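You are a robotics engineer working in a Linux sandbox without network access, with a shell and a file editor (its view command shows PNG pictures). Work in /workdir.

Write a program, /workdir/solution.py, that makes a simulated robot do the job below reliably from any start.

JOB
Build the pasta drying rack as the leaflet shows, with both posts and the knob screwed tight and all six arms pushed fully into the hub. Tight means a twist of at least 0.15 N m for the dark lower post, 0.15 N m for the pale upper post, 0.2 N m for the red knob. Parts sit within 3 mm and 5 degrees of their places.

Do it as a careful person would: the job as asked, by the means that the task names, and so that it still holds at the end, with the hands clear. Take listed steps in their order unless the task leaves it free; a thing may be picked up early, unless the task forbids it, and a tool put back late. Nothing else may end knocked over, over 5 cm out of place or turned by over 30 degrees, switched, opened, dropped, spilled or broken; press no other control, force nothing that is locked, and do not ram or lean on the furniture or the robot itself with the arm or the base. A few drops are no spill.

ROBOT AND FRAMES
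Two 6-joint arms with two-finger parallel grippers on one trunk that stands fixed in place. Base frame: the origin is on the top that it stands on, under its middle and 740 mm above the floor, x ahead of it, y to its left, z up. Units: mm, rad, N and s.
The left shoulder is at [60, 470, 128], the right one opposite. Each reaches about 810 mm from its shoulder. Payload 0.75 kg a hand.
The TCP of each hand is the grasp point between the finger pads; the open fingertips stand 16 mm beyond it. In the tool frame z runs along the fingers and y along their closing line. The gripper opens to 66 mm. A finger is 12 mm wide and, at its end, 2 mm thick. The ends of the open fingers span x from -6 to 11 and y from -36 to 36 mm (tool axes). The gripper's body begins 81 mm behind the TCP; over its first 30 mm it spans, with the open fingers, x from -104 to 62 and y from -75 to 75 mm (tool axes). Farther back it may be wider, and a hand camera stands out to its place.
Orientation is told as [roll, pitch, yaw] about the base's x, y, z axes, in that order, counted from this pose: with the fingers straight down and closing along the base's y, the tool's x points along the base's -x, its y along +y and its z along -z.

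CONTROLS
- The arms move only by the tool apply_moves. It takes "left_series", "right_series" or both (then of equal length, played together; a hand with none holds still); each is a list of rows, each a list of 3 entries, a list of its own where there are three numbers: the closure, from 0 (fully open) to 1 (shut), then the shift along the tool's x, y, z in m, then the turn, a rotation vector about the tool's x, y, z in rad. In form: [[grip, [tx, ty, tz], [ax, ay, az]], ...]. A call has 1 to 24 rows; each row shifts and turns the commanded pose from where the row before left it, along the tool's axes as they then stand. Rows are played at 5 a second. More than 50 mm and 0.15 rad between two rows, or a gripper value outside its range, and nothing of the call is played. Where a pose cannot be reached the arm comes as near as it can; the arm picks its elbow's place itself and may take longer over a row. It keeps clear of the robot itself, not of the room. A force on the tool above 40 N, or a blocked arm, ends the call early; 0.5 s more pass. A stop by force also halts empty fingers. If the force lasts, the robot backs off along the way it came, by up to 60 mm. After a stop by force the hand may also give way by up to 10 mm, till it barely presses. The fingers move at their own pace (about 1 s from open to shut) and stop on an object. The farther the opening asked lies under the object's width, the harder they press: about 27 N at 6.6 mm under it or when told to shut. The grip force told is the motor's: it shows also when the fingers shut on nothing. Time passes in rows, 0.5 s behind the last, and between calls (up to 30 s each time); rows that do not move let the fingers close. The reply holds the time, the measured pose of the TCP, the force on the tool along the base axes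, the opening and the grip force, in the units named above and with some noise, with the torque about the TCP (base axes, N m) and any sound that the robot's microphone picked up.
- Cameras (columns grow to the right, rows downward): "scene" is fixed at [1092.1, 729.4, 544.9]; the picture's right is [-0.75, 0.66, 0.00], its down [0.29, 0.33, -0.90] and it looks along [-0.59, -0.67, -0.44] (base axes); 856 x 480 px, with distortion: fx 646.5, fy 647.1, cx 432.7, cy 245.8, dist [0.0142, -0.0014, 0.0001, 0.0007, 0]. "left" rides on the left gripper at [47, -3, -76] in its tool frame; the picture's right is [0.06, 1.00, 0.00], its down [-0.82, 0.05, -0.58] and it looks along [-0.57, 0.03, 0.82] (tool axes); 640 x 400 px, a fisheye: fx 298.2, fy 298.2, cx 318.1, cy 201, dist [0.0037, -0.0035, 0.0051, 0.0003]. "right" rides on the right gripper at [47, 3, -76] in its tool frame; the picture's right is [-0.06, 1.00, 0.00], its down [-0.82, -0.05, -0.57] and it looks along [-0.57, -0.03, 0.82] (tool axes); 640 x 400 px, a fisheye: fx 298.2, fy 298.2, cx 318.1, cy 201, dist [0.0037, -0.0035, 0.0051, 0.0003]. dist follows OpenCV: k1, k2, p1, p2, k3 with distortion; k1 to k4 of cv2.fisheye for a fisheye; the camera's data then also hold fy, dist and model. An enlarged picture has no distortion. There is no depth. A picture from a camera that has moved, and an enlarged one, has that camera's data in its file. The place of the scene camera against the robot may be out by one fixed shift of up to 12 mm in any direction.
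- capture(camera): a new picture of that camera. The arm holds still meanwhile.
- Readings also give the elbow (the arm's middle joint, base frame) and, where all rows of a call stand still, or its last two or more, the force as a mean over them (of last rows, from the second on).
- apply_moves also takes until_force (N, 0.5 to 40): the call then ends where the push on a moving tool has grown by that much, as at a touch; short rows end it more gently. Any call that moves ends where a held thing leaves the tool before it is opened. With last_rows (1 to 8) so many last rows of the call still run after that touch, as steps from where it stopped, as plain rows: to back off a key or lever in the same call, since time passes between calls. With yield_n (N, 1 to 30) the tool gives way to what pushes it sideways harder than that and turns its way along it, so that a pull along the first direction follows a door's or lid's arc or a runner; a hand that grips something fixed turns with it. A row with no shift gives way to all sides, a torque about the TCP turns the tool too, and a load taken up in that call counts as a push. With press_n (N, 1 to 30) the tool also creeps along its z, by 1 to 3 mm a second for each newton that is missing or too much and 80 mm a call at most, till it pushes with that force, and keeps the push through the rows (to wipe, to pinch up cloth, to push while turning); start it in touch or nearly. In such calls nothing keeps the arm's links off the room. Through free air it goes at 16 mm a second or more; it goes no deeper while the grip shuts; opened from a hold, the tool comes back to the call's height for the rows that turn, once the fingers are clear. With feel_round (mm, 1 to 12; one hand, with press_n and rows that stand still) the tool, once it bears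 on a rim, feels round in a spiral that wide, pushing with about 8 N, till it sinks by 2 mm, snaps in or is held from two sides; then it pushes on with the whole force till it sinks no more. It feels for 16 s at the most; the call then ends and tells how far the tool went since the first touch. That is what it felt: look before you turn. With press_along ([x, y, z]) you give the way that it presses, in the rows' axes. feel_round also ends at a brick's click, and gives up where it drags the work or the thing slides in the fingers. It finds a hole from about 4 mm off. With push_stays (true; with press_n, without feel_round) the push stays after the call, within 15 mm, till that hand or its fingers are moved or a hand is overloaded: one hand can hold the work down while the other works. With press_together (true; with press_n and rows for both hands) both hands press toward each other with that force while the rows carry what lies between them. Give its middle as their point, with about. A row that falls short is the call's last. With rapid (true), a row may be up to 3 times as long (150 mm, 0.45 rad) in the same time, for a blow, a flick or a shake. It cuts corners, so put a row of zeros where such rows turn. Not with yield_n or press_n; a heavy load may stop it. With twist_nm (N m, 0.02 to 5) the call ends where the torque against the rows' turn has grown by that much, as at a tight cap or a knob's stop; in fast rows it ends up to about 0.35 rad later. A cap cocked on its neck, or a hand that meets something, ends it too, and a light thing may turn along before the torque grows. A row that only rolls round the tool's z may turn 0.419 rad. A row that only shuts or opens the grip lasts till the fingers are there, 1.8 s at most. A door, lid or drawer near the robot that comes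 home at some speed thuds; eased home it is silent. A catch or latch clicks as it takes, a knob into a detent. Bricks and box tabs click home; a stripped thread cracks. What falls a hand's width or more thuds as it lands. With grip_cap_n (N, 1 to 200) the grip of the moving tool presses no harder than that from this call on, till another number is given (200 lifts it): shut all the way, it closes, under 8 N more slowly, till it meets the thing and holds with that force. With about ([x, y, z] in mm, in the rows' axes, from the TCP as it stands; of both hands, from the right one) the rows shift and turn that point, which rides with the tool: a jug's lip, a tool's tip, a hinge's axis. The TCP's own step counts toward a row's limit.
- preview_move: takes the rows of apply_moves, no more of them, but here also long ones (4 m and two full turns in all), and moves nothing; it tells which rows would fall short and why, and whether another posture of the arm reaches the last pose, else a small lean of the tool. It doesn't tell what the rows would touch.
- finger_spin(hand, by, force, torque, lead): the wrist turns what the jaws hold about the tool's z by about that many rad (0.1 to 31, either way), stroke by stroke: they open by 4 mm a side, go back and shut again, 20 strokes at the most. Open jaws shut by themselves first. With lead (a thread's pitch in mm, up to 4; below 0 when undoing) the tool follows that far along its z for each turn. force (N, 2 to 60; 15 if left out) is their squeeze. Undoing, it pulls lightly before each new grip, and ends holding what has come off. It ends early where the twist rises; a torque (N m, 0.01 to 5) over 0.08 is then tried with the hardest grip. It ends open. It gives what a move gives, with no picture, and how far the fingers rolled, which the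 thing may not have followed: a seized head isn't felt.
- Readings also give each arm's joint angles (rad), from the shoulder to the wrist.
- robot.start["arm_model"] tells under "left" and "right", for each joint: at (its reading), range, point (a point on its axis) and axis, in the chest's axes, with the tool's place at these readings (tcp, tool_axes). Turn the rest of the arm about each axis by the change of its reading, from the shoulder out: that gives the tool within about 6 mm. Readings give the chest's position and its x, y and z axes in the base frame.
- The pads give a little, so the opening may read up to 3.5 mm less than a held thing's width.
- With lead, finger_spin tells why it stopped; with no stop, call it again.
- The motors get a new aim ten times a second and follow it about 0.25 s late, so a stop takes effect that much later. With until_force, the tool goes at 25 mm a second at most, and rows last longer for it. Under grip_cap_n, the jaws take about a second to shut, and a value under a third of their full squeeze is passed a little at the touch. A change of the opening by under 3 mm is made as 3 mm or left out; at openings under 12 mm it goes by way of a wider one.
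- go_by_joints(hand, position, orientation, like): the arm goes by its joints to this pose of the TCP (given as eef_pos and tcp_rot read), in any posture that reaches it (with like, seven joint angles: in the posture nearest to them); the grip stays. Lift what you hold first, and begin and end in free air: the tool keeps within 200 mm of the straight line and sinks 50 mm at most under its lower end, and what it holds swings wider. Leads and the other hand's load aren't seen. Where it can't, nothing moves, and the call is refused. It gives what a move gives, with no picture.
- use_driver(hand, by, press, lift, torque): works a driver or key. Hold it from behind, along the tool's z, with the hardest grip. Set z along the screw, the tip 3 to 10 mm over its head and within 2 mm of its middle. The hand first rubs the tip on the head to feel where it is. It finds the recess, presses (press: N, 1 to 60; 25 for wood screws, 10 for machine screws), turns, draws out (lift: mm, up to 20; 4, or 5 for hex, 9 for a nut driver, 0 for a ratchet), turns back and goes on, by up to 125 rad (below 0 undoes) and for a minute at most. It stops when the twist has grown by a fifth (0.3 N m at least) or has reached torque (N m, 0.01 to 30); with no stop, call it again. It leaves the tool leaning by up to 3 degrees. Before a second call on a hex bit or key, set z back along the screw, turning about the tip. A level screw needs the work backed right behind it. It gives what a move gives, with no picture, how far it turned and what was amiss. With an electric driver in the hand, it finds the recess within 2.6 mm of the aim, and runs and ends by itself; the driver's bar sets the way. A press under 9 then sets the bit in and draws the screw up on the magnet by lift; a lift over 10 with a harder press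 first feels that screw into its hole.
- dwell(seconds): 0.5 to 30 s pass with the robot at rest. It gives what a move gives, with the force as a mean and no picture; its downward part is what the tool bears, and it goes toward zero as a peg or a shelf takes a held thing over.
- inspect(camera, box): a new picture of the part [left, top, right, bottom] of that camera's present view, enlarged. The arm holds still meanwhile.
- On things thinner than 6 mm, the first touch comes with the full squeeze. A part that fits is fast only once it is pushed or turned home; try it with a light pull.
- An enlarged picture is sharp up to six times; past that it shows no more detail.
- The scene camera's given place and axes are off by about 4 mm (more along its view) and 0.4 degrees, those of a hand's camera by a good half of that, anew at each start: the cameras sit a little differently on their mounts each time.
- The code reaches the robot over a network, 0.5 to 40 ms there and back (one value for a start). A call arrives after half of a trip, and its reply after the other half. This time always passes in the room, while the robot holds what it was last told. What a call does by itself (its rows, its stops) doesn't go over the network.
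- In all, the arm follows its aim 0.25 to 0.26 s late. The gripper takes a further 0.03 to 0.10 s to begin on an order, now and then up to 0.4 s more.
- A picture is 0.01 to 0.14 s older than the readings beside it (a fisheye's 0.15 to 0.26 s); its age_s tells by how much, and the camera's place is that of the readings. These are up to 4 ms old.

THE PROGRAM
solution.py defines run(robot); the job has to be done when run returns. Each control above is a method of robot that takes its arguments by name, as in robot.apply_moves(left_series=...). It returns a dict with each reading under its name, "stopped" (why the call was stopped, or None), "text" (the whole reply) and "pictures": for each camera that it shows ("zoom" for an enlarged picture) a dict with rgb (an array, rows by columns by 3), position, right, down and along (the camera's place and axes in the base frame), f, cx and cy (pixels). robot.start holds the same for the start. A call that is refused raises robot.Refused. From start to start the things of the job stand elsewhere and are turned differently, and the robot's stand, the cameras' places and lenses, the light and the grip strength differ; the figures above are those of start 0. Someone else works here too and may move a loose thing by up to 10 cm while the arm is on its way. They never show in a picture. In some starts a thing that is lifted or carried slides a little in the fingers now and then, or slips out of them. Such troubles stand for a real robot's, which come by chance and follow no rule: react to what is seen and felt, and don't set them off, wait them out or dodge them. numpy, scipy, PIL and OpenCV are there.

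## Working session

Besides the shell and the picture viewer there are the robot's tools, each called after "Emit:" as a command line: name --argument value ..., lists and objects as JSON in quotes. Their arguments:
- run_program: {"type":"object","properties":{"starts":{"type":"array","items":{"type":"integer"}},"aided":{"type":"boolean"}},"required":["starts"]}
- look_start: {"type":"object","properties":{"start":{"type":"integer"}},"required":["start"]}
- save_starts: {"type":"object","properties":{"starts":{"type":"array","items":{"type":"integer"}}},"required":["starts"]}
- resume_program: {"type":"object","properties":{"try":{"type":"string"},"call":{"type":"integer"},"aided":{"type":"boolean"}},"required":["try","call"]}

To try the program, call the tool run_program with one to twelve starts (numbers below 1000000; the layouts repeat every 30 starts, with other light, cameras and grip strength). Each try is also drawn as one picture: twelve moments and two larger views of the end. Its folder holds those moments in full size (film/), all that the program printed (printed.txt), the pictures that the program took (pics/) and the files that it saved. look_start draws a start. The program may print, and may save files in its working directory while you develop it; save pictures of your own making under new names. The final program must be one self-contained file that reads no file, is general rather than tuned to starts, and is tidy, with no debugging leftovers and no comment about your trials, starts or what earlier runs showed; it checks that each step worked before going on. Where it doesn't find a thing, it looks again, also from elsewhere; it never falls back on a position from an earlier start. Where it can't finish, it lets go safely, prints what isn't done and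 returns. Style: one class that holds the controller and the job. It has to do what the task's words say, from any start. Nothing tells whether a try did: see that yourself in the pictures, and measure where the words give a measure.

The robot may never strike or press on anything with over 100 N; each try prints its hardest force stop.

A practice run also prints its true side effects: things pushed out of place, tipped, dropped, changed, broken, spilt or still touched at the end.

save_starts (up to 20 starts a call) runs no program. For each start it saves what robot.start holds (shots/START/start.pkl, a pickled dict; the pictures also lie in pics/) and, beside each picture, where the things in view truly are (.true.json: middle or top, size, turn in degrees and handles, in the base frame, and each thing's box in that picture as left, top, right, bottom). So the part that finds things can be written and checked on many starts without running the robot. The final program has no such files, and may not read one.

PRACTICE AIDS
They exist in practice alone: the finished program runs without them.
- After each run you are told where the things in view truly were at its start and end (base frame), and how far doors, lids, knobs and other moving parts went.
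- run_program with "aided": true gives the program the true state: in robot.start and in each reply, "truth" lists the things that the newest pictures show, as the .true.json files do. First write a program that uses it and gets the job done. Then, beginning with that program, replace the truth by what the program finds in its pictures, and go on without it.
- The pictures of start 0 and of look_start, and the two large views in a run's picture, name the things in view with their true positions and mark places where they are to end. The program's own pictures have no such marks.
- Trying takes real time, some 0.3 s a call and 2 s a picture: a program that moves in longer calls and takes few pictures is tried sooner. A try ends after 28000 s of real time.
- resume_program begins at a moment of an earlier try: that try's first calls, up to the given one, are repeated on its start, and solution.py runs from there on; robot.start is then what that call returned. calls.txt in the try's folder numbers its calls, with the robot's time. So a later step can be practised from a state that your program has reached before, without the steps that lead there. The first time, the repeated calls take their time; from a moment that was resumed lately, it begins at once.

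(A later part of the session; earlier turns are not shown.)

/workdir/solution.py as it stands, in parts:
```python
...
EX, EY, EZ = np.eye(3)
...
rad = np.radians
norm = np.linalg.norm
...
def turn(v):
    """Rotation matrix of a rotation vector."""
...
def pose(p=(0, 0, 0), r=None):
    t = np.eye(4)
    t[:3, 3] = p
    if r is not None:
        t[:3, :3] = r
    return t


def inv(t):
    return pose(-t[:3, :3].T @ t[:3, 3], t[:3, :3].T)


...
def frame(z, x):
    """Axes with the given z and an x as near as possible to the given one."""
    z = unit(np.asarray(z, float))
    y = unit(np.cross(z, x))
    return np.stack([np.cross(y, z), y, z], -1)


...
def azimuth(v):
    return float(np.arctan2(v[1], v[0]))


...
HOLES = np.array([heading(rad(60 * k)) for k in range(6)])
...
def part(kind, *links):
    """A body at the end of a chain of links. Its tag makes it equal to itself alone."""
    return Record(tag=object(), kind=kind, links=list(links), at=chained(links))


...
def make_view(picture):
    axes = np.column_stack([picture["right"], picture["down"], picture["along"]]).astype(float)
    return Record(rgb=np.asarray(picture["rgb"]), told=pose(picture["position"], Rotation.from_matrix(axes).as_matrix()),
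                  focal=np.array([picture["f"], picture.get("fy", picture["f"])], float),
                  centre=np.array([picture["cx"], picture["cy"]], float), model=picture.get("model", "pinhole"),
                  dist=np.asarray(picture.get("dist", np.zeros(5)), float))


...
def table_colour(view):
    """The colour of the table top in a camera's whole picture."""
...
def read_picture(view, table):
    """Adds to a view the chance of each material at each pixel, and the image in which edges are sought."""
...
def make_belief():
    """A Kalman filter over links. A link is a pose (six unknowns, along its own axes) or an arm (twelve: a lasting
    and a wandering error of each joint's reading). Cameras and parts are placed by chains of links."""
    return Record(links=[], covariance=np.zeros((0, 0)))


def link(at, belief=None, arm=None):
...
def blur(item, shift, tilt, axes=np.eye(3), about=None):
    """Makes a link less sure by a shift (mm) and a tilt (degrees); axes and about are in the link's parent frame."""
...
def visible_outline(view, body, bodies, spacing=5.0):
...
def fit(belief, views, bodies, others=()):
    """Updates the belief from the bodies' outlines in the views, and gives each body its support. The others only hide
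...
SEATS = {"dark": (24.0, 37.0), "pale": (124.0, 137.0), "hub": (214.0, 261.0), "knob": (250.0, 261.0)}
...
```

Emit:
run_program --starts '[20,21,22,23,24,25,26,27,28,29]' --aided false

```text
start 20: the program ran to its end; ended at 2093 s after 1124 calls; force stops 0; side effects: none; picture: runs/032_start20/film.png
truly, at the start (base frame, mm): marble foot middle [463.0, -10.0, 19.0], turned -11.0 degrees; six-sided hub middle [461.0, -326.0, 23.0], turned 88.0 degrees; wooden arm middle [531.0, 293.0, 23.0], turned 94.0 degrees; wooden arm middle [541.0, -374.0, 23.0], turned 88.0 degrees; wooden arm middle [581.0, 297.0, 23.0], turned 94.0 degrees; wooden arm middle [591.0, -375.0, 23.0], turned 88.0 degrees; wooden arm middle [630.0, 301.0, 23.0], turned 94.0 degrees; wooden arm middle [641.0, -377.0, 23.0], turned 88.0 degrees; dark lower post middle [453.0, -426.0, 62.0], turned 88.0 degrees; pale upper post middle [354.0, 344.0, 15.0], turned 77.0 degrees; red knob middle [478.0, 340.0, 22.0], turned 34.0 degrees; pasta drying rack leaflet middle [167.0, -97.0, 133.0], turned 92.0 degrees; blue parts tray middle [535.0, 294.0, 12.0], turned 94.0 degrees; blue parts tray middle [545.0, -374.0, 12.0], turned 88.0 degrees
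truly, at the end (base frame, mm): marble foot middle [375.0, -14.0, 19.0], turned -158.0 degrees; six-sided hub middle [375.0, -15.0, 232.0], turned -75.0 degrees; wooden arm middle [454.0, -35.0, 227.0], turned -15.0 degrees; wooden arm middle [295.0, 5.0, 227.0], turned -14.0 degrees; wooden arm middle [431.0, 44.0, 227.0], turned 46.0 degrees; wooden arm middle [317.0, -73.0, 227.0], turned 45.0 degrees; wooden arm middle [354.0, 64.0, 228.0], turned 105.0 degrees; wooden arm middle [396.0, -93.0, 228.0], turned 105.0 degrees; dark lower post middle [375.0, -14.0, 81.0], turned 120.0 degrees; pale upper post middle [375.0, -14.0, 193.0], turned 48.0 degrees; red knob middle [375.0, -14.0, 267.0], turned 167.0 degrees; blue parts tray middle [549.0, -374.0, 12.0], turned 88.0 degrees; blue parts tray middle [535.0, 294.0, 12.0], turned 94.0 degrees
truly, parts that move: brown carton back bottom flap turns from 90 (shut) to 0 (open) degrees: 0 at the start, 0 to 0 on the way, 0 at the end; brown carton right bottom flap turns from 90 (shut) to 0 (open) degrees: -0 at the start, -0 to -0 on the way, -0 at the end; brown carton front bottom flap turns from 90 (shut) to 0 (open) degrees: 0 at the start, 0 to 0 on the way, 0 at the end; brown carton left bottom flap turns from 90 (shut) to 0 (open) degrees: 0 at the start, 0 to 0 on the way, 0 at the end
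The drying rack is built.

start 21: the program ran to its end; ended at 4004 s after 2303 calls; force stops 4, the hardest at 40 N; side effects: none; picture: runs/032_start21/film.png
truly, at the start (base frame, mm): marble foot middle [461.0, 71.0, 19.0], turned -157.0 degrees; six-sided hub middle [468.0, -211.0, 23.0], turned 84.0 degrees; wooden arm middle [526.0, 337.0, 23.0], turned 93.0 degrees; wooden arm middle [544.0, -264.0, 23.0], turned 84.0 degrees; wooden arm middle [576.0, 340.0, 23.0], turned 93.0 degrees; wooden arm middle [594.0, -270.0, 23.0], turned 84.0 degrees; wooden arm middle [626.0, 342.0, 23.0], turned 93.0 degrees; wooden arm middle [643.0, -275.0, 23.0], turned 84.0 degrees; dark lower post middle [452.0, -310.0, 62.0], turned 84.0 degrees; pale upper post middle [434.0, 317.0, 20.0], turned 116.0 degrees; red knob middle [361.0, 452.0, 17.0], turned -20.0 degrees; blue parts tray middle [548.0, -265.0, 12.0], turned 84.0 degrees
truly, at the end (base frame, mm): marble foot middle [443.0, 29.0, 19.0], turned 65.0 degrees; six-sided hub middle [443.0, 30.0, 232.0], turned 49.0 degrees; wooden arm middle [523.0, 15.0, 225.0], turned -11.0 degrees; wooden arm middle [362.0, 45.0, 225.0], turned -11.0 degrees; wooden arm middle [496.0, 91.0, 227.0], turned 49.0 degrees; wooden arm middle [416.0, 107.0, 227.0], turned 109.0 degrees; wooden arm middle [469.0, -47.0, 227.0], turned 109.0 degrees; dark lower post middle [443.0, 29.0, 81.0], turned -75.0 degrees; pale upper post middle [443.0, 29.0, 193.0], turned -44.0 degrees; red knob middle [443.0, 29.0, 267.0], turned -98.0 degrees; blue parts tray middle [535.0, 333.0, 12.0], turned 94.0 degrees; blue parts tray middle [548.0, -265.0, 12.0], turned 84.0 degrees
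The drying rack is built.

start 22: the program ran to its end; ended at 2366 s after 1244 calls; force stops 0; side effects: none; picture: runs/032_start22/film.png
truly, at the start (base frame, mm): marble foot middle [461.0, -60.0, 19.0], turned 169.0 degrees; six-sided hub middle [445.0, -306.0, 23.0], turned 85.0 degrees; wooden arm middle [564.0, 295.0, 23.0], turned 104.0 degrees; wooden arm middle [522.0, -359.0, 23.0], turned 85.0 degrees; wooden arm middle [612.0, 307.0, 23.0], turned 104.0 degrees; wooden arm middle [571.0, -363.0, 23.0], turned 85.0 degrees; wooden arm middle [661.0, 319.0, 23.0], turned 104.0 degrees; wooden arm middle [621.0, -368.0, 23.0], turned 85.0 degrees; dark lower post middle [431.0, -405.0, 62.0], turned 85.0 degrees; pale upper post middle [261.0, 374.0, 15.0], turned 95.0 degrees; red knob middle [464.0, 266.0, 22.0], turned -2.0 degrees; pasta drying rack leaflet middle [209.0, -161.0, 133.0], turned 82.0 degrees; blue parts tray middle [525.0, -359.0, 12.0], turned 85.0 degrees
truly, at the end (base frame, mm): marble foot middle [446.0, -109.0, 19.0], turned 41.0 degrees; six-sided hub middle [446.0, -109.0, 232.0], turned -73.0 degrees; wooden arm middle [525.0, -126.0, 226.0], turned -13.0 degrees; wooden arm middle [366.0, -91.0, 227.0], turned -12.0 degrees; wooden arm middle [501.0, -49.0, 228.0], turned 47.0 degrees; wooden arm middle [389.0, -168.0, 227.0], turned 46.0 degrees; wooden arm middle [422.0, -31.0, 227.0], turned 107.0 degrees; wooden arm middle [470.0, -187.0, 227.0], turned 107.0 degrees; dark lower post middle [446.0, -109.0, 81.0], turned -78.0 degrees; pale upper post middle [446.0, -109.0, 193.0], turned -16.0 degrees; red knob middle [446.0, -109.0, 267.0], turned -102.0 degrees; blue parts tray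 middle [527.0, -359.0, 12.0], turned 85.0 degrees; pasta drying rack leaflet middle [209.0, -161.0, 133.0], turned 82.0 degrees; blue parts tray middle [568.0, 296.0, 12.0], turned 104.0 degrees
The drying rack is built.

start 23: the program ran to its end; ended at 2018 s after 1076 calls; force stops 0; side effects: none; picture: runs/032_start23/film.png
truly, at the start (base frame, mm): marble foot middle [462.0, 41.0, 19.0], turned -160.0 degrees; six-sided hub middle [428.0, -212.0, 23.0], turned 71.0 degrees; wooden arm middle [490.0, 364.0, 23.0], turned 96.0 degrees; wooden arm middle [489.0, -281.0, 23.0], turned 71.0 degrees; wooden arm middle [539.0, 369.0, 23.0], turned 96.0 degrees; wooden arm middle [536.0, -298.0, 23.0], turned 71.0 degrees; wooden arm middle [589.0, 374.0, 23.0], turned 96.0 degrees; wooden arm middle [584.0, -314.0, 23.0], turned 71.0 degrees; dark lower post middle [390.0, -305.0, 62.0], turned 71.0 degrees; pale upper post middle [396.0, 441.0, 20.0], turned -1.0 degrees; red knob middle [429.0, 386.0, 22.0], turned -42.0 degrees; pasta drying rack leaflet middle [181.0, 82.0, 133.0], turned 94.0 degrees; blue parts tray middle [494.0, 364.0, 12.0], turned 96.0 degrees; blue parts tray middle [493.0, -283.0, 12.0], turned 71.0 degrees
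truly, at the end (base frame, mm): marble foot middle [387.0, 11.0, 19.0], turned 44.0 degrees; six-sided hub middle [387.0, 10.0, 232.0], turned -76.0 degrees; wooden arm middle [466.0, -11.0, 227.0], turned -15.0 degrees; wooden arm middle [308.0, 32.0, 227.0], turned -16.0 degrees; wooden arm middle [445.0, 68.0, 227.0], turned 45.0 degrees; wooden arm middle [329.0, -47.0, 227.0], turned 44.0 degrees; wooden arm middle [367.0, 89.0, 228.0], turned 104.0 degrees; wooden arm middle [407.0, -69.0, 227.0], turned 104.0 degrees; dark lower post middle [387.0, 11.0, 81.0], turned 4.0 degrees; pale upper post middle [387.0, 11.0, 193.0], turned -45.0 degrees; red knob middle [387.0, 11.0, 267.0], turned 65.0 degrees; blue parts tray middle [496.0, 364.0, 12.0], turned 96.0 degrees; blue parts tray middle [494.0, -283.0, 12.0], turned 71.0 degrees
The drying rack is built.

start 24: the program ran to its end; ended at 2108 s after 1144 calls; force stops 0; side effects: none; picture: runs/032_start24/film.png
truly, at the start (base frame, mm): marble foot middle [466.0, -51.0, 19.0], turned 179.0 degrees; six-sided hub middle [447.0, -299.0, 23.0], turned 67.0 degrees; wooden arm middle [516.0, 255.0, 23.0], turned 90.0 degrees; wooden arm middle [503.0, -372.0, 23.0], turned 67.0 degrees; wooden arm middle [566.0, 255.0, 23.0], turned 90.0 degrees; wooden arm middle [549.0, -392.0, 23.0], turned 67.0 degrees; wooden arm middle [616.0, 255.0, 23.0], turned 90.0 degrees; wooden arm middle [595.0, -411.0, 23.0], turned 67.0 degrees; dark lower post middle [403.0, -389.0, 62.0], turned 67.0 degrees; pale upper post middle [351.0, 242.0, 15.0], turned 91.0 degrees; red knob middle [677.0, 331.0, 17.0], turned -51.0 degrees; pasta drying rack leaflet middle [167.0, 48.0,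 133.0], turned 87.0 degrees; blue parts tray middle [520.0, 255.0, 12.0], turned 90.0 degrees; blue parts tray middle [507.0, -374.0, 12.0], turned 67.0 degrees
truly, at the end (base frame, mm): marble foot middle [389.0, 18.0, 19.0], turned 15.0 degrees; six-sided hub middle [389.0, 18.0, 232.0], turned 166.0 degrees; wooden arm middle [469.0, -1.0, 226.0], turned -14.0 degrees; wooden arm middle [310.0, 37.0, 226.0], turned -14.0 degrees; wooden arm middle [446.0, 77.0, 227.0], turned 46.0 degrees; wooden arm middle [333.0, -41.0, 227.0], turned 46.0 degrees; wooden arm middle [367.0, 97.0, 228.0], turned 106.0 degrees; wooden arm middle [412.0, -60.0, 229.0], turned 106.0 degrees; dark lower post middle [389.0, 18.0, 81.0], turned 0.0 degrees; pale upper post middle [389.0, 18.0, 193.0], turned -49.0 degrees; red knob middle [389.0, 18.0, 267.0], turned 159.0 degrees; blue parts tray middle [507.0, -375.0, 12.0], turned 67.0 degrees; blue parts tray middle [521.0, 255.0, 12.0], turned 90.0 degrees
The drying rack is built.

start 25: the program ran to its end; ended at 2071 s after 1156 calls; force stops 1, the hardest at 40 N; side effects: none; picture: runs/032_start25/film.png
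truly, at the start (base frame, mm): marble foot middle [513.0, 92.0, 19.0], turned 50.0 degrees; six-sided hub middle [442.0, -218.0, 23.0], turned 77.0 degrees; wooden arm middle [494.0, 339.0, 23.0], turned 92.0 degrees; wooden arm middle [511.0, -280.0, 23.0], turned 77.0 degrees; wooden arm middle [544.0, 341.0, 23.0], turned 92.0 degrees; wooden arm middle [560.0, -291.0, 23.0], turned 77.0 degrees; wooden arm middle [594.0, 343.0, 23.0], turned 92.0 degrees; wooden arm middle [608.0, -303.0, 23.0], turned 77.0 degrees; dark lower post middle [415.0, -314.0, 62.0], turned 77.0 degrees; pale upper post middle [423.0, 291.0, 20.0], turned -28.0 degrees; red knob middle [404.0, 337.0, 22.0], turned -19.0 degrees; pasta drying rack leaflet middle [182.0, 13.0, 133.0], turned 87.0 degrees; blue parts tray middle [498.0, 339.0, 12.0], turned 92.0 degrees; blue parts tray middle [515.0, -281.0, 12.0], turned 77.0 degrees
truly, at the end (base frame, mm): marble foot middle [401.0, -6.0, 19.0], turned -74.0 degrees; six-sided hub middle [401.0, -6.0, 232.0], turned 48.0 degrees; wooden arm middle [481.0, -22.0, 226.0], turned -12.0 degrees; wooden arm middle [321.0, 12.0, 226.0], turned -12.0 degrees; wooden arm middle [456.0, 55.0, 227.0], turned 48.0 degrees; wooden arm middle [346.0, -66.0, 227.0], turned 47.0 degrees; wooden arm middle [376.0, 72.0, 228.0], turned 108.0 degrees; wooden arm middle [426.0, -83.0, 228.0], turned 108.0 degrees; dark lower post middle [401.0, -6.0, 81.0], turned 26.0 degrees; pale upper post middle [401.0, -6.0, 193.0], turned -37.0 degrees; red knob middle [401.0, -6.0, 267.0], turned 98.0 degrees; blue parts tray middle [499.0, 339.0, 12.0], turned 92.0 degrees; blue parts tray middle [518.0, -282.0, 12.0], turned 77.0 degrees
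The drying rack is built.

start 26: the program ran to its end; ended at 1972 s after 1049 calls; force stops 0; side effects: none; picture: runs/032_start26/film.png
truly, at the start (base frame, mm): marble foot middle [547.0, 57.0, 19.0], turned -100.0 degrees; six-sided hub middle [436.0, -209.0, 23.0], turned 85.0 degrees; wooden arm middle [543.0, 322.0, 23.0], turned 104.0 degrees; wooden arm middle [513.0, -261.0, 23.0], turned 85.0 degrees; wooden arm middle [592.0, 334.0, 23.0], turned 104.0 degrees; wooden arm middle [563.0, -265.0, 23.0], turned 85.0 degrees; wooden arm middle [640.0, 347.0, 23.0], turned 104.0 degrees; wooden arm middle [613.0, -269.0, 23.0], turned 85.0 degrees; dark lower post middle [423.0, -309.0, 62.0], turned 85.0 degrees; pale upper post middle [358.0, 379.0, 15.0], turned 86.0 degrees; red knob middle [421.0, 381.0, 22.0], turned 41.0 degrees; blue parts tray middle [547.0, 323.0, 12.0], turned 104.0 degrees; pasta drying rack leaflet middle [212.0, 144.0, 133.0], turned 93.0 degrees; blue parts tray middle [517.0, -261.0, 12.0], turned 85.0 degrees
truly, at the end (base frame, mm): marble foot middle [420.0, 59.0, 19.0], turned 116.0 degrees; six-sided hub middle [419.0, 59.0, 232.0], turned 44.0 degrees; wooden arm middle [498.0, 37.0, 226.0], turned -16.0 degrees; wooden arm middle [341.0, 82.0, 226.0], turned -16.0 degrees; wooden arm middle [478.0, 116.0, 227.0], turned 44.0 degrees; wooden arm middle [361.0, 2.0, 227.0], turned 44.0 degrees; wooden arm middle [400.0, 138.0, 227.0], turned 104.0 degrees; wooden arm middle [439.0, -20.0, 227.0], turned 103.0 degrees; dark lower post middle [420.0, 59.0, 81.0], turned 71.0 degrees; pale upper post middle [420.0, 59.0, 193.0], turned 48.0 degrees; red knob middle [420.0, 59.0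, 267.0], turned -34.0 degrees; blue parts tray middle [548.0, 323.0, 12.0], turned 104.0 degrees; pasta drying rack leaflet middle [212.0, 144.0, 133.0], turned 93.0 degrees; blue parts tray middle [517.0, -261.0, 12.0], turned 85.0 degrees
The drying rack is built.

start 27: the program ran to its end; ended at 2194 s after 1168 calls; force stops 1, the hardest at 40 N; side effects: none; picture: runs/032_start27/film.png
truly, at the start (base frame, mm): marble foot middle [624.0, 15.0, 19.0], turned -125.0 degrees; six-sided hub middle [430.0, -299.0, 23.0], turned 89.0 degrees; wooden arm middle [495.0, 295.0, 23.0], turned 88.0 degrees; wooden arm middle [510.0, -346.0, 23.0], turned 89.0 degrees; wooden arm middle [545.0, 293.0, 23.0], turned 88.0 degrees; wooden arm middle [560.0, -347.0, 23.0], turned 89.0 degrees; wooden arm middle [595.0, 291.0, 23.0], turned 88.0 degrees; wooden arm middle [610.0, -348.0, 23.0], turned 89.0 degrees; dark lower post middle [423.0, -399.0, 62.0], turned 89.0 degrees; pale upper post middle [448.0, 277.0, 20.0], turned 63.0 degrees; red knob middle [670.0, 207.0, 17.0], turned -168.0 degrees; pasta drying rack leaflet middle [222.0, -85.0, 133.0], turned 85.0 degrees; blue parts tray middle [514.0, -346.0, 12.0], turned 89.0 degrees
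truly, at the end (base frame, mm): marble foot middle [448.0, -27.0, 19.0], turned 120.0 degrees; six-sided hub middle [448.0, -27.0, 232.0], turned 104.0 degrees; wooden arm middle [527.0, -48.0, 227.0], turned -16.0 degrees; wooden arm middle [370.0, -4.0, 226.0], turned -17.0 degrees; wooden arm middle [506.0, 31.0, 227.0], turned 44.0 degrees; wooden arm middle [389.0, -83.0, 227.0], turned 43.0 degrees; wooden arm middle [428.0, 53.0, 227.0], turned 104.0 degrees; wooden arm middle [468.0, -106.0, 228.0], turned 105.0 degrees; dark lower post middle [448.0, -27.0, 81.0], turned 114.0 degrees; pale upper post middle [448.0, -27.0, 193.0], turned 32.0 degrees; red knob middle [448.0, -27.0, 267.0], turned -1.0 degrees; blue parts tray middle [515.0, -346.0, 12.0], turned 89.0 degrees; blue parts tray middle [499.0, 295.0, 12.0], turned 88.0 degrees
truly, parts that move: brown carton back bottom flap turns from 90 (shut) to 0 (open) degrees: 0 at the start, 0 to 0 on the way, 0 at the end; brown carton right bottom flap turns from 90 (shut) to 0 (open) degrees: -0 at the start, -0 to -0 on the way, -0 at the end; brown carton front bottom flap turns from 90 (shut) to 0 (open) degrees: 0 at the start, 0 to 0 on the way, 0 at the end; brown carton left bottom flap turns from 90 (shut) to 0 (open) degrees: 0 at the start, 0 to 0 on the way, 0 at the end
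The drying rack is built.

start 28: the program ran to its end; ended at 2085 s after 1124 calls; force stops 0; side effects: none; picture: runs/032_start28/film.png
truly, at the start (base frame, mm): marble foot middle [590.0, 48.0, 19.0], turned -137.0 degrees; six-sided hub middle [419.0, -220.0, 23.0], turned 92.0 degrees; wooden arm middle [566.0, 338.0, 23.0], turned 87.0 degrees; wooden arm middle [502.0, -262.0, 23.0], turned 92.0 degrees; wooden arm middle [616.0, 336.0, 23.0], turned 87.0 degrees; wooden arm middle [552.0, -260.0, 23.0], turned 92.0 degrees; wooden arm middle [666.0, 334.0, 23.0], turned 87.0 degrees; wooden arm middle [602.0, -258.0, 23.0], turned 92.0 degrees; dark lower post middle [418.0, -320.0, 62.0], turned 92.0 degrees; pale upper post middle [456.0, 425.0, 20.0], turned -170.0 degrees; red knob middle [374.0, 317.0, 17.0], turned 47.0 degrees; pasta drying rack leaflet middle [198.0, 162.0, 133.0], turned 81.0 degrees; blue parts tray middle [506.0, -262.0, 12.0], turned 92.0 degrees
truly, at the end (base frame, mm): marble foot middle [396.0, -1.0, 19.0], turned 70.0 degrees; six-sided hub middle [396.0, -1.0, 232.0], turned 116.0 degrees; wooden arm middle [477.0, -7.0, 227.0], turned -4.0 degrees; wooden arm middle [315.0, 4.0, 226.0], turned -4.0 degrees; wooden arm middle [441.0, 66.0, 227.0], turned 56.0 degrees; wooden arm middle [350.0, -69.0, 227.0], turned 56.0 degrees; wooden arm middle [360.0, 72.0, 227.0], turned 116.0 degrees; wooden arm middle [432.0, -75.0, 227.0], turned 116.0 degrees; dark lower post middle [396.0, -1.0, 81.0], turned -68.0 degrees; pale upper post middle [396.0, -1.0, 193.0], turned 12.0 degrees; red knob middle [396.0, -1.0, 267.0], turned -40.0 degrees; pasta drying rack leaflet middle [198.0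, 162.0, 133.0], turned 81.0 degrees; blue parts tray middle [508.0, -262.0, 12.0], turned 92.0 degrees; blue parts tray middle [572.0, 338.0, 12.0], turned 87.0 degrees
truly, parts that move: brown carton front bottom flap turns from 90 (shut) to 0 (open) degrees: 0 at the start, 0 to 0 on the way, 0 at the end; brown carton left bottom flap turns from 90 (shut) to 0 (open) degrees: 0 at the start, 0 to 0 on the way, 0 at the end; brown carton back bottom flap turns from 90 (shut) to 0 (open) degrees: 0 at the start, 0 to 0 on the way, 0 at the end; brown carton right bottom flap turns from 90 (shut) to 0 (open) degrees: -0 at the start, -0 to -0 on the way, -0 at the end
The drying rack is built.

start 29: the program ran to its end; ended at 2092 s after 1100 calls; force stops 0; side effects: none; picture: runs/032_start29/film.png
truly, at the start (base frame, mm): marble foot middle [575.0, 11.0, 19.0], turned 63.0 degrees; six-sided hub middle [432.0, -224.0, 23.0], turned 92.0 degrees; wooden arm middle [522.0, 370.0, 23.0], turned 73.0 degrees; wooden arm middle [515.0, -266.0, 23.0], turned 92.0 degrees; wooden arm middle [569.0, 355.0, 23.0], turned 73.0 degrees; wooden arm middle [565.0, -264.0, 23.0], turned 92.0 degrees; wooden arm middle [617.0, 340.0, 23.0], turned 73.0 degrees; wooden arm middle [615.0, -262.0, 23.0], turned 92.0 degrees; dark lower post middle [431.0, -324.0, 62.0], turned 92.0 degrees; pale upper post middle [411.0, 406.0, 20.0], turned -102.0 degrees; red knob middle [478.0, 391.0, 22.0], turned -43.0 degrees; pasta drying rack leaflet middle [204.0, 140.0, 133.0], turned 91.0 degrees; blue parts tray middle [525.0, 369.0, 12.0], turned 73.0 degrees; blue parts tray middle [519.0, -266.0, 12.0], turned 92.0 degrees
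truly, at the end (base frame, mm): marble foot middle [430.0, 37.0, 19.0], turned -65.0 degrees; six-sided hub middle [429.0, 37.0, 232.0], turned 45.0 degrees; wooden arm middle [508.0, 16.0, 227.0], turned -16.0 degrees; wooden arm middle [351.0, 59.0, 226.0], turned -16.0 degrees; wooden arm middle [487.0, 95.0, 227.0], turned 45.0 degrees; wooden arm middle [371.0, -19.0, 227.0], turned 44.0 degrees; wooden arm middle [409.0, 116.0, 227.0], turned 104.0 degrees; wooden arm middle [449.0, -42.0, 228.0], turned 104.0 degrees; dark lower post middle [430.0, 37.0, 81.0], turned -83.0 degrees; pale upper post middle [430.0, 37.0, 193.0], turned 43.0 degrees; red knob middle [430.0, 37.0, 267.0], turned -111.0 degrees; blue parts tray middle [528.0, 368.0, 12.0], turned 72.0 degrees; blue parts tray middle [521.0, -266.0, 12.0], turned 92.0 degrees; pasta drying rack leaflet middle [204.0, 140.0, 133.0], turned 91.0 degrees
The drying rack is built.
```

```bash
cd /workdir; cmp solution.py scratch/final_032.py && echo same; ls runs/032_start21 runs/032_start21/film; cat runs/032_start21/printed.txt
cat > scratch/m032.py <<'E'
import numpy as np
D={20:((375,-15,-75),[(454,-35,227,-15),(295,5,227,-14),(431,44,227,46),(317,-73,227,45),(354,64,228,105),(396,-93,228,105)]),
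21:((443,30,49),[(523,15,225,-11),(362,45,225,-11),(496,91,227,49),(416,107,227,109),(469,-47,227,109)]),
22:((446,-109,-73),[(525,-126,226,-13),(366,-91,227,-12),(501,-49,228,47),(389,-168,227,46),(422,-31,227,107),(470,-187,227,107)]),
23:((387,10,-76),[(466,-11,227,-15),(308,32,227,-16),(445,68,227,45),(329,-47,227,44),(367,89,228,104),(407,-69,227,104)]),
24:((389,18,166),[(469,-1,226,-14),(310,37,226,-14),(446,77,227,46),(333,-41,227,46),(367,97,228,106),(412,-60,229,106)]),
25:((401,-6,48),[(481,-22,226,-12),(321,12,226,-12),(456,55,227,48),(346,-66,227,47),(376,72,228,108),(426,-83,228,108)]),
26:((419,59,44),[(498,37,226,-16),(341,82,226,-16),(478,116,227,44),(361,2,227,44),(400,138,227,104),(439,-20,227,103)]),
27:((448,-27,104),[(527,-48,227,-16),(370,-4,226,-17),(506,31,227,44),(389,-83,227,43),(428,53,227,104),(468,-106,228,105)]),
28:((396,-1,116),[(477,-7,227,-4),(315,4,226,-4),(441,66,227,56),(350,-69,227,56),(360,72,227,116),(432,-75,227,116)]),
29:((429,37,45),[(508,16,227,-16),(351,59,226,-16),(487,95,227,45),(371,-19,227,44),(409,116,227,104),(449,-42,228,104)])}
for s,((x,y,yaw),arms) in D.items():
    out=[];worst=0
    for a in arms:
        d=np.array([a[0]-x,a[1]-y]); az=np.degrees(np.arctan2(d[1],d[0])); h=yaw+60*round((az-yaw)/60)
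        e=np.array([np.cos(np.radians(h)),np.sin(np.radians(h))]); r=d@e; lat=e[0]*d[1]-e[1]*d[0]
        worst=max(worst,np.linalg.norm([r-81.5,lat,a[2]-227])); out.append('r%.1f l%+.1f z%d'%(r,lat,a[2]))
    print(s,len(arms),'worst %.1f |'%worst,' | '.join(out))
E
python3 scratch/m032.py
```

```text
same
runs/032_start21:
calls.txt
film
film.png
pics
printed.txt
solution.py

runs/032_start21/film:
00_0s.png
01_91s.png
02_196s.png
03_332s.png
04_654s.png
05_993s.png
06_1357s.png
07_1857s.png
08_2534s.png
09_2964s.png
10_3460s.png
11_4004s.png
The drying rack is built.
20 6 worst 2.1 | r81.5 l+1.1 z227 | r82.5 l+1.4 z227 | r81.3 l+2.1 z227 | r82.0 l-0.0 z227 | r81.7 l-0.2 z228 | r80.8 l+0.1 z228
21 5 worst 2.3 | r81.4 l+0.5 z225 | r82.4 l+0.7 z225 | r80.8 l+0.0 z227 | r81.6 l+0.5 z227 | r81.3 l-0.5 z227
22 6 worst 1.7 | r80.8 l+1.2 z226 | r82.0 l+0.5 z227 | r81.4 l+0.7 z228 | r82.0 l-1.4 z227 | r81.6 l+0.1 z227 | r81.6 l+0.1 z227
23 6 worst 1.6 | r81.7 l+1.6 z227 | r82.0 l+0.6 z227 | r82.0 l+1.4 z227 | r81.3 l+0.7 z227 | r81.5 l+0.3 z228 | r81.5 l+0.3 z227
24 6 worst 2.1 | r82.2 l+0.9 z226 | r81.2 l+0.7 z226 | r82.0 l-0.0 z227 | r81.3 l+0.7 z227 | r82.0 l-0.6 z228 | r81.3 l+0.6 z229
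25 6 worst 1.5 | r81.6 l+1.0 z226 | r82.0 l-1.0 z226 | r82.1 l-0.1 z227 | r81.4 l-0.7 z227 | r81.9 l-0.3 z228 | r81.0 l-0.0 z228
26 6 worst 1.3 | r82.0 l+0.6 z226 | r81.3 l-0.6 z226 | r82.0 l+0.0 z227 | r81.3 l+0.7 z227 | r81.2 l-0.7 z227 | r81.5 l+0.3 z227
27 6 worst 1.6 | r81.7 l+1.6 z227 | r81.3 l-0.6 z226 | r82.0 l+1.4 z227 | r81.3 l-0.7 z227 | r82.5 l+0.1 z227 | r81.5 l+0.3 z228
28 6 worst 1.2 | r81.2 l-0.3 z227 | r81.2 l+0.7 z226 | r80.7 l+0.2 z227 | r82.1 l-0.1 z227 | r81.4 l+0.4 z227 | r82.3 l-0.1 z227
29 6 worst 1.7 | r81.7 l+0.2 z227 | r81.0 l-1.1 z226 | r82.0 l+0.0 z227 | r80.6 l-1.4 z227 | r81.5 l-1.1 z227 | r81.5 l-1.1 z228
```

View /workdir/runs/032_start21/film.png

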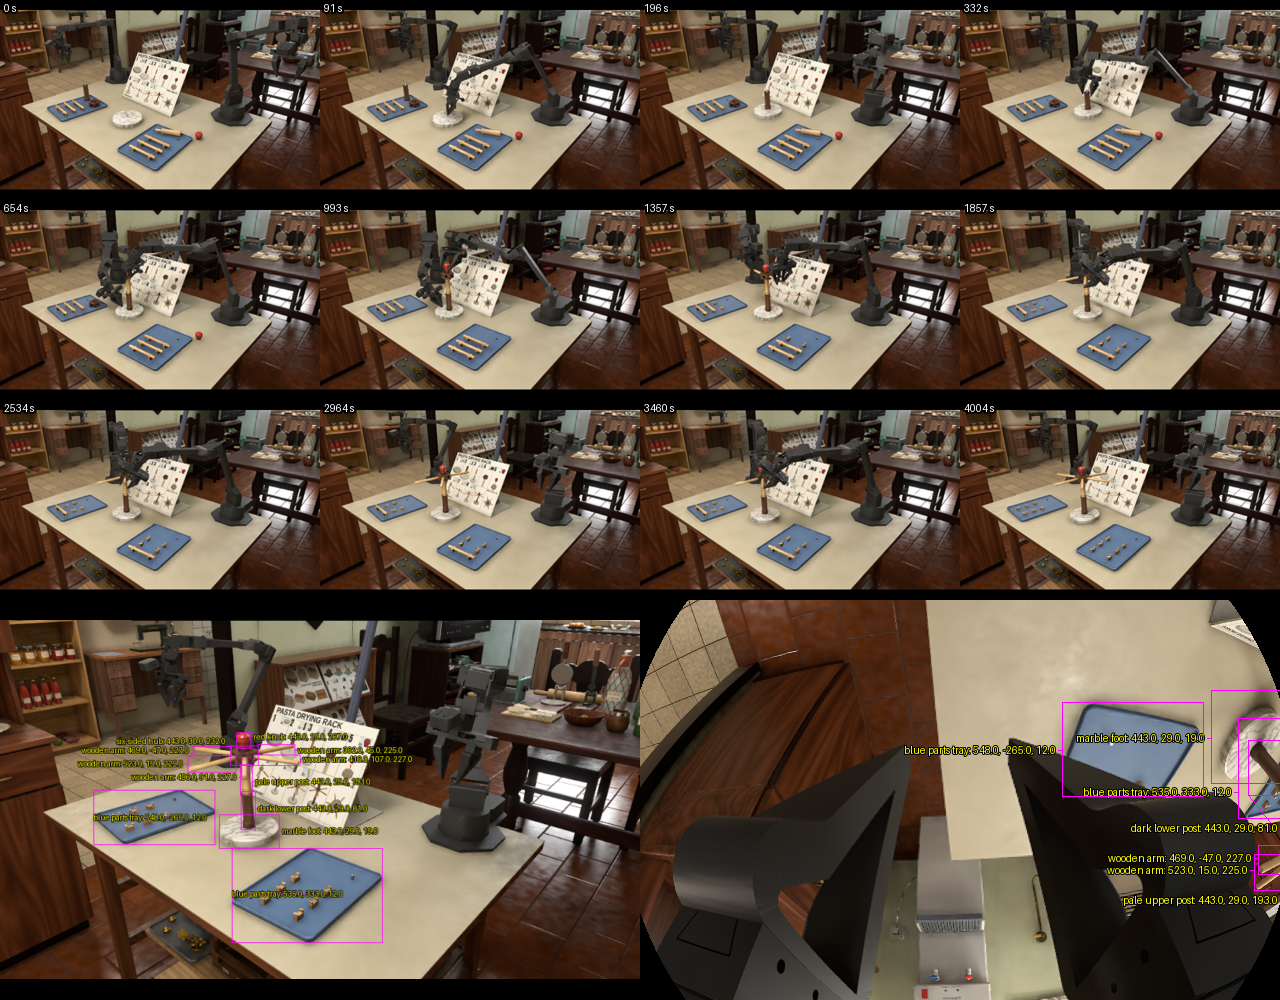

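```bash
cd /workdir/runs/032_start21; ls pics/*.png | sort -t/ -k2 -n | tail -24 | tr '\n' ' '; ls pics/*.png | wc -l; echo; tail -22 calls.txt; echo; grep -v "inspect$\|apply_moves$" calls.txt | tail -40; cat $(ls pics/*.json | sort -t/ -k2 -n | tail -1) | cut -c1-600
```

```text
pics/2309_zoom.png pics/2339_zoom.png pics/2340_zoom.png pics/2341_zoom.png pics/2342_zoom.png pics/2344_zoom.png pics/2345_zoom.png pics/2350_zoom.png pics/2351_zoom.png pics/2357_zoom.png pics/2358_zoom.png pics/2359_zoom.png pics/2361_zoom.png pics/2362_zoom.png pics/2363_zoom.png pics/2365_zoom.png pics/2366_zoom.png pics/2367_zoom.png pics/2369_zoom.png pics/2370_zoom.png pics/2371_zoom.png pics/2376_zoom.png pics/2377_zoom.png pics/2378_zoom.png 835

2282 3970.1 s inspect
2283 3973.7 s apply_moves
2284 3973.8 s inspect
2285 3973.9 s inspect
2286 3974.0 s inspect
2287 3977.5 s apply_moves
2288 3977.5 s inspect
2289 3977.7 s inspect
2290 3977.8 s inspect
2291 3981.1 s apply_moves
2292 3981.2 s inspect
2293 3981.3 s inspect
2294 3981.5 s inspect
2295 3984.1 s apply_moves
2296 3986.1 s apply_moves
2297 3988.7 s apply_moves
2298 3991.8 s apply_moves
2299 3991.8 s inspect
2300 3992.0 s inspect
2301 3992.1 s inspect
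2302 3998.6 s apply_moves
2303 4003.6 s apply_moves

1 0.8 s go_by_joints
4 4.8 s go_by_joints
7 7.6 s capture
12 15.2 s capture
14 18.4 s capture
16 38.5 s capture
19 46.6 s capture
22 52.7 s capture
24 56.2 s capture
26 60.1 s capture
29 66.9 s capture
1244 2328.1 s dwell
1245 2329.2 s dwell
1582 2873.6 s dwell
1583 2874.6 s dwell
1997 3553.5 s dwell
1998 3554.5 s dwell
{"position": [1198.6, 944.4, 632.1], "right": [-0.6486, 0.7611, 0.0], "down": [0.3171, 0.2703, -0.909], "along": [-0.6919, -0.5897, -0.4167], "f": 3606.0, "cx": 1003.2, "cy": 611.4, "age_s": 0.049}
```

```bash
cd /workdir/runs/032_start21; python3 - <<'E'
import cv2,numpy as np
ims=[cv2.imread('pics/%d_zoom.png'%n) for n in (2344,2345,2376,2377,2378,2342)]
ims=[cv2.resize(i,(int(i.shape[1]*500/i.shape[0]),500)) for i in ims]
rows=[np.hstack(ims[:3]),np.hstack(ims[3:])]
w=max(r.shape[1] for r in rows); cv2.imwrite('/workdir/scratch/a.png',np.vstack([np.pad(r,((0,0),(0,w-r.shape[1]),(0,0))) for r in rows]))
E
```

```text
(no output)
```

View /workdir/scratch/a.png

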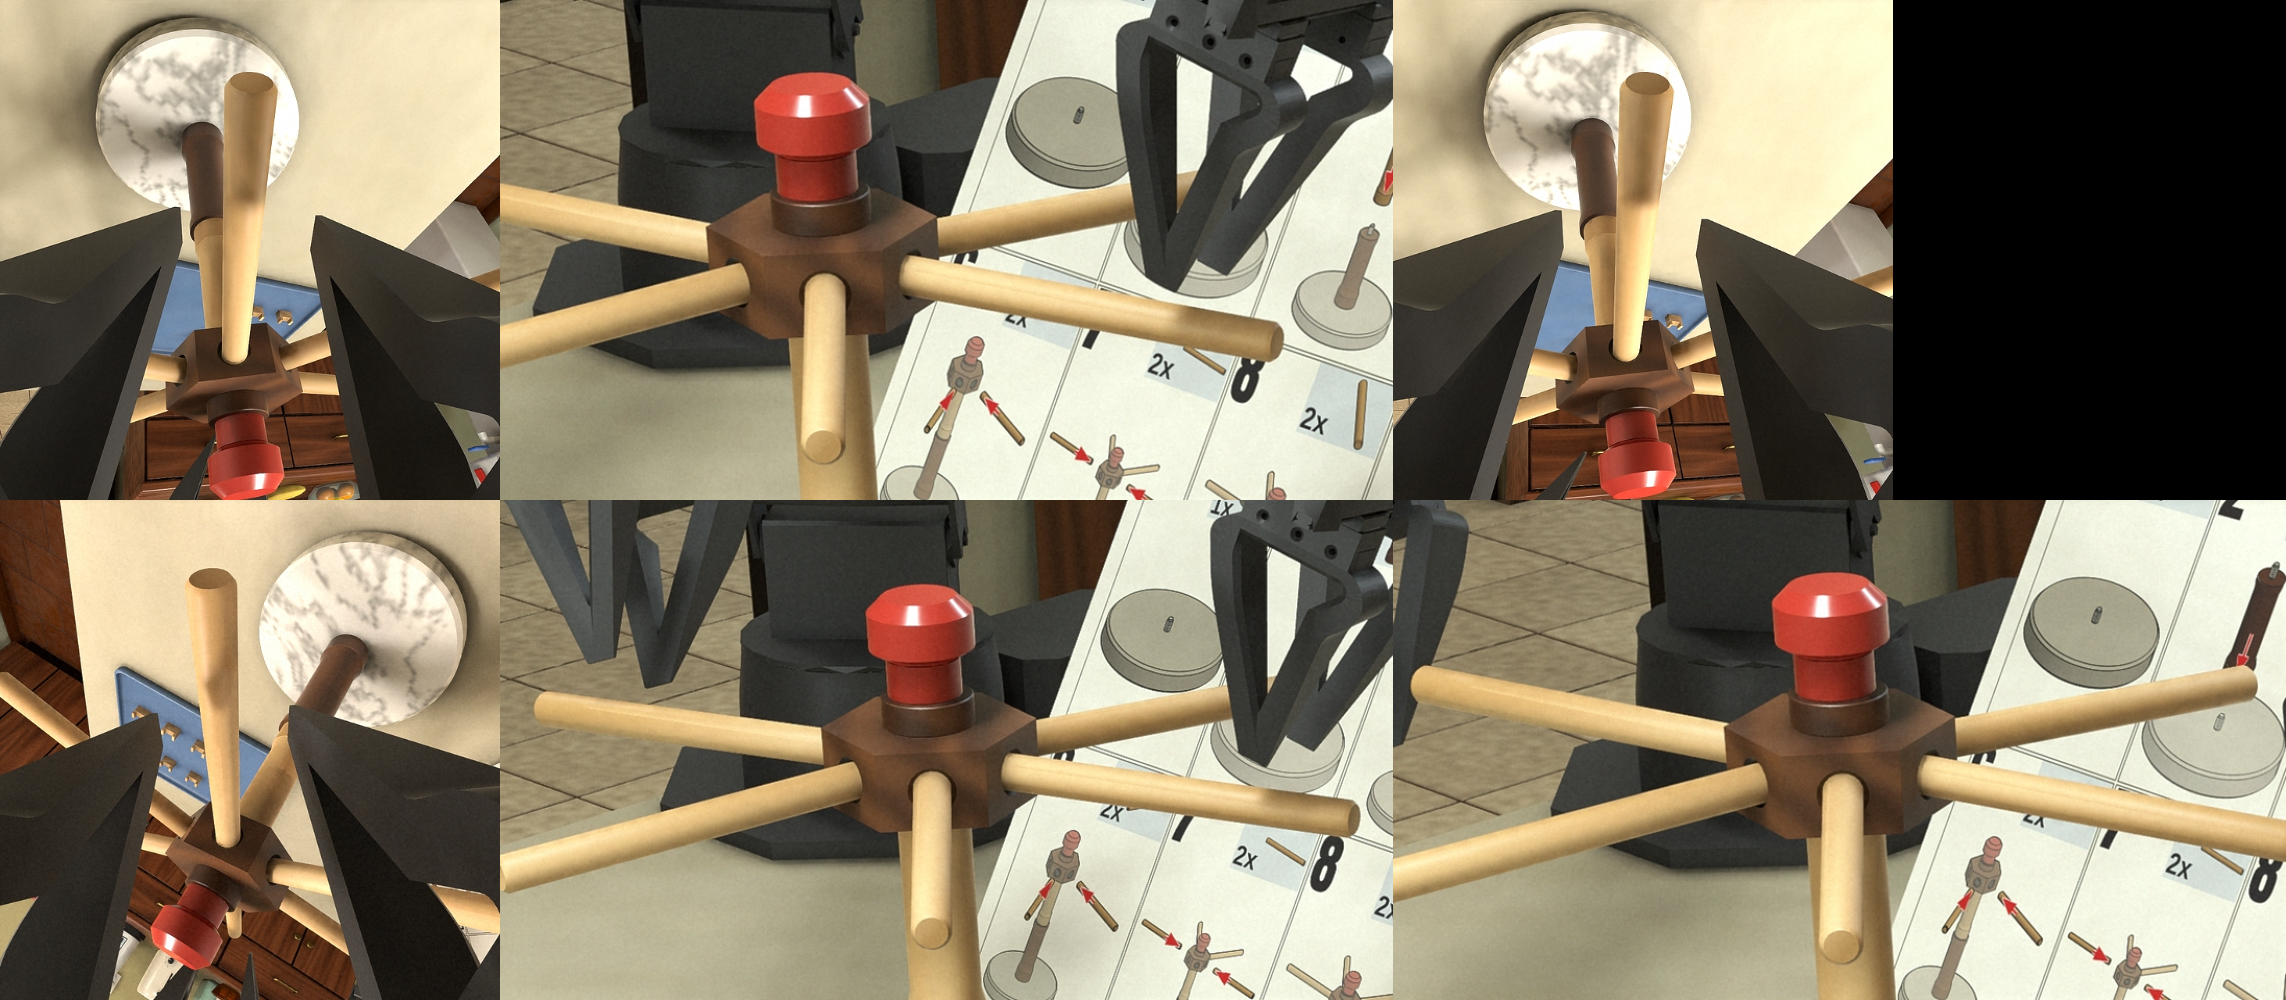

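```bash
cd /workdir; for s in runs/032_start*; do echo $s dwell: $(grep dwell $s/calls.txt | awk '{print $1"@"$2}' | tr '\n' ' ') joints: $(grep -c go_by $s/calls.txt) capt: $(grep -c capture $s/calls.txt); done; sed -n 120,307p src/d_fit.py | grep -n "^def \|\"\"\"" ; python3 - <<'E'
import json,glob,os,numpy as np
np.set_printoptions(precision=0,suppress=True,linewidth=200)
D='/workdir/runs/032_start21/pics/'
fs=sorted(glob.glob(D+'*.json'),key=lambda f:int(os.path.basename(f).split('_')[0]))
print(len(fs),[os.path.basename(f) for f in fs[:8]])
print(open(fs[-2]).read())
E
```

```text
runs/032_start20 dwell: joints: 2 capt: 10
runs/032_start21 dwell: 1244@2328.1 1245@2329.2 1582@2873.6 1583@2874.6 1997@3553.5 1998@3554.5 joints: 2 capt: 9
runs/032_start22 dwell: joints: 2 capt: 15
runs/032_start23 dwell: joints: 2 capt: 9
runs/032_start24 dwell: 328@722.1 329@723.1 joints: 2 capt: 9
runs/032_start25 dwell: joints: 2 capt: 9
runs/032_start26 dwell: joints: 2 capt: 9
runs/032_start27 dwell: joints: 2 capt: 9
runs/032_start28 dwell: joints: 2 capt: 9
runs/032_start29 dwell: joints: 2 capt: 9
3:def pixel_rows(belief, seen, normal):
4:    """The outline's pixels as the belief now has them, and how far each unknown moves them along the normals."""
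14:def thinned(seen, count):
15:    """At most about count points of an outline's rim, with the rarer directions favoured."""
24:def search(belief, group):
25:    """Tries many states of the belief, along the few directions in which it leaves the outlines of one view most in
26:    doubt, for the one that best lays them on their colours. Returns that as rough matches."""
59:def likeness(seen, step, within, beyond, pixels):
60:    """How much a step in tone looks like the body's edge, given the chance of its material on either side."""
68:def agreement(seen, axes, origins, reach):
69:    """For each of many poses of a body, how much of its outline lies within reach (mm) of an edge."""
80:def find_edges(seen, span):
81:    """For each outline point the offset along its normal to the likeliest edge, and how sure that is."""
98:def solve(belief, prior, drift, matches, rounds=3):
99:    """Moves the links so that outline points meet their edges (robust Gauss-Newton); returns their drift."""
115:def rough_fit(belief, prior, views, bodies, outlines):
116:    """The drift from the prior that lays the outlines on their colours: first all of a view together, then each alone."""
130:def fine_fit(belief, prior, drift, views, bodies, outlines):
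131:    """Draws the outlines to ever nearer edges. Returns for each body and view how many of the outline's points were
132:    found and how many lay open to view, and the belief's state."""
155:def fit(belief, views, bodies, others=()):
156:    """Updates the belief from the bodies' outlines in the views, and gives each body its support. The others only hide
157:    things. Unless the rough fit leads to a near perfect one, the fine fit is also tried from where the bodies were."""
179:def confirmed(body, share=0.6, least=14):
180:    """Whether at least one view of the last fit bore the body out."""
185:def borne_out(body, share):
186:    """Whether that share of the body's outline was found in each view of the last fit that showed it fairly well."""
835 ['000_left.json', '000_scene.json', '000_right.json', '002_zoom.json', '005_zoom.json', '008_scene.json', '009_zoom.json', '010_zoom.json']
{"position": [459.2, -168.3, 300.7], "right": [-0.8563, -0.2294, -0.4628], "down": [-0.5153, 0.4425, 0.7339], "along": [0.0366, 0.8669, -0.4972], "f": 483.1, "cx": 285.6, "cy": 366.7, "age_s": 0.16}
```

```bash
cd /workdir; cat > scratch/end21.py <<'E'
import json,glob,os,sys
exec(compile(open('/workdir/solution.py').read(),'solution','exec'))
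np.set_printoptions(precision=1,suppress=True,linewidth=200)
D='/workdir/runs/032_start21/pics/'
def load(name):
    j=json.load(open(D+name+'.json')); j['rgb']=cv2.imread(D+name+'.png')[...,::-1].copy(); return make_view(j)
TAB={k:table_colour(load('000_'+k)) for k in('left','right','scene')}
print(TAB)
def measure(names,site,yaw,holes,draw=None):
    B=make_belief(); base=link(pose([*site,0]),B); blur(base,(.3,.3,.1),(.02,.02,0))
    st=[part('foot',base)]+[part(k,base,link(pose(EZ*(SEATS[k][0]+.3)))) for k in('dark','pale','knob')]
    hl=link(pose(EZ*214.3,turn(EZ*rad(yaw))),B); blur(hl,(.1,.1,.3),(.05,.05,1.0)); hub=part('hub',base,hl); st.append(hub)
    ds={}
    for h in holes:
        w=HOLES[h]; l=link(pose(w*81.5+EZ*13,frame(w,EZ)),B); ds[h]=part('arm',base,hl,l)
        blur(l,(.15,.15,1.5),(2,2,0),frame(w,EZ),w*24+EZ*13)
    vs=[]
    for n in names:
        v=load(n+'_zoom'); scene=v.told[0,3]>900; l=link(v.told,B); blur(l,9 if scene else 10,.4 if scene else 3); v.links=[l]
        t=TAB['scene' if scene else 'left' if v.told[1,3]>site[1] else 'right']
        vs.append(read_picture(v,TAB['scene'] if t is None else t))
    allb=st+list(ds.values())
    for k in range(2):
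        fit(B,vs,allb)
        for v in vs: blur(v.links[0],1,.3)
    out={}
    for h,d in ds.items():
        p=(inv(hub.at)@d.at)[:3,3]-EZ*13; w=HOLES[h]; out[h]=np.array([p@w,p@np.cross(EZ,w),p[2]])
        print('  hole az %4.0f r,side,up'%np.degrees(azimuth(hub.at[:3,:3]@w)),out[h],d.support.astype(int).tolist())
    print('  hub',hub.support.astype(int).tolist())
    if draw:
        ims=[]
        for v in vs:
            im=v.rgb[...,::-1].copy()
            for b in allb:
                s=visible_outline(v,b,allb)
                if s is not None:
                    for p in s.pixel: cv2.circle(im,tuple(int(round(x)) for x in p),1,(0,255,0),-1)
            ims.append(cv2.resize(im,(int(im.shape[1]*640/im.shape[0]),640)))
        cv2.imwrite(draw,np.hstack(ims))
if __name__=='__main__':
    for g in (('2376','2377','2378'),('2340','2341','2342'),('2369','2370','2371')):
        print(g); measure(g,(443,29.5),49,range(6),'/workdir/scratch/a.png' if g[0]=='2376' else None)
E
python3 scratch/end21.py
```

```text
{'left': array([254., 254., 214.]), 'right': array([246., 223., 183.]), 'scene': array([206., 201., 168.])}
('2376', '2377', '2378')
  hole az   49 r,side,up [81.  -0.5 -0.3] [[29, 31], [23, 23], [172, 172]]
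  hole az  109 r,side,up [81.7 -0.6  0.3] [[170, 172], [47, 47], [169, 170]]
  hole az  169 r,side,up [82.  -0.  -2.3] [[23, 31], [36, 38], [89, 103]]
  hole az -131 r,side,up [81.8  0.1 -0.7] [[23, 37], [48, 53], [0, 0]]
  hole az  -71 r,side,up [81.6 -0.6 -0.5] [[0, 0], [175, 176], [133, 134]]
  hole az  -11 r,side,up [81.7  0.3 -1.9] [[20, 21], [67, 67], [145, 145]]
  hub [[224, 227], [179, 192], [248, 258]]
('2340', '2341', '2342')
  hole az   49 r,side,up [79.4 -0.6 -0.4] [[49, 50], [145, 146], [166, 167]]
  hole az  109 r,side,up [80.   0.7 -2.7] [[0, 0], [151, 152], [148, 148]]
  hole az  169 r,side,up [81.6 -0.3 -2.4] [[41, 44], [123, 124], [143, 143]]
  hole az -131 r,side,up [81.6  1.4 -0.2] [[52, 55], [0, 0], [0, 0]]
  hole az  -71 r,side,up [81.3  0.3  3.1] [[169, 170], [122, 124], [143, 147]]
  hole az  -11 r,side,up [81.9  0.2 -1.8] [[57, 57], [152, 152], [148, 148]]
  hub [[243, 252], [227, 234], [270, 281]]
('2369', '2370', '2371')
  hole az   49 r,side,up [81.6 -0.5  0.4] [[0, 2], [0, 0], [160, 160]]
  hole az  109 r,side,up [81.8 -0.9  0.4] [[146, 159], [16, 16], [141, 142]]
  hole az  169 r,side,up [81.6 -0.4 -2.4] [[0, 1], [0, 0], [82, 87]]
  hole az -131 r,side,up [81.9  0.3 -0.2] [[0, 0], [0, 0], [0, 0]]
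  hole az  -71 r,side,up [81.3 -0.3 -0.5] [[0, 0], [164, 173], [107, 131]]
  hole az  -11 r,side,up [83.7  0.2 -1.9] [[0, 0], [42, 44], [145, 146]]
  hub [[118, 129], [116, 125], [244, 256]]
```

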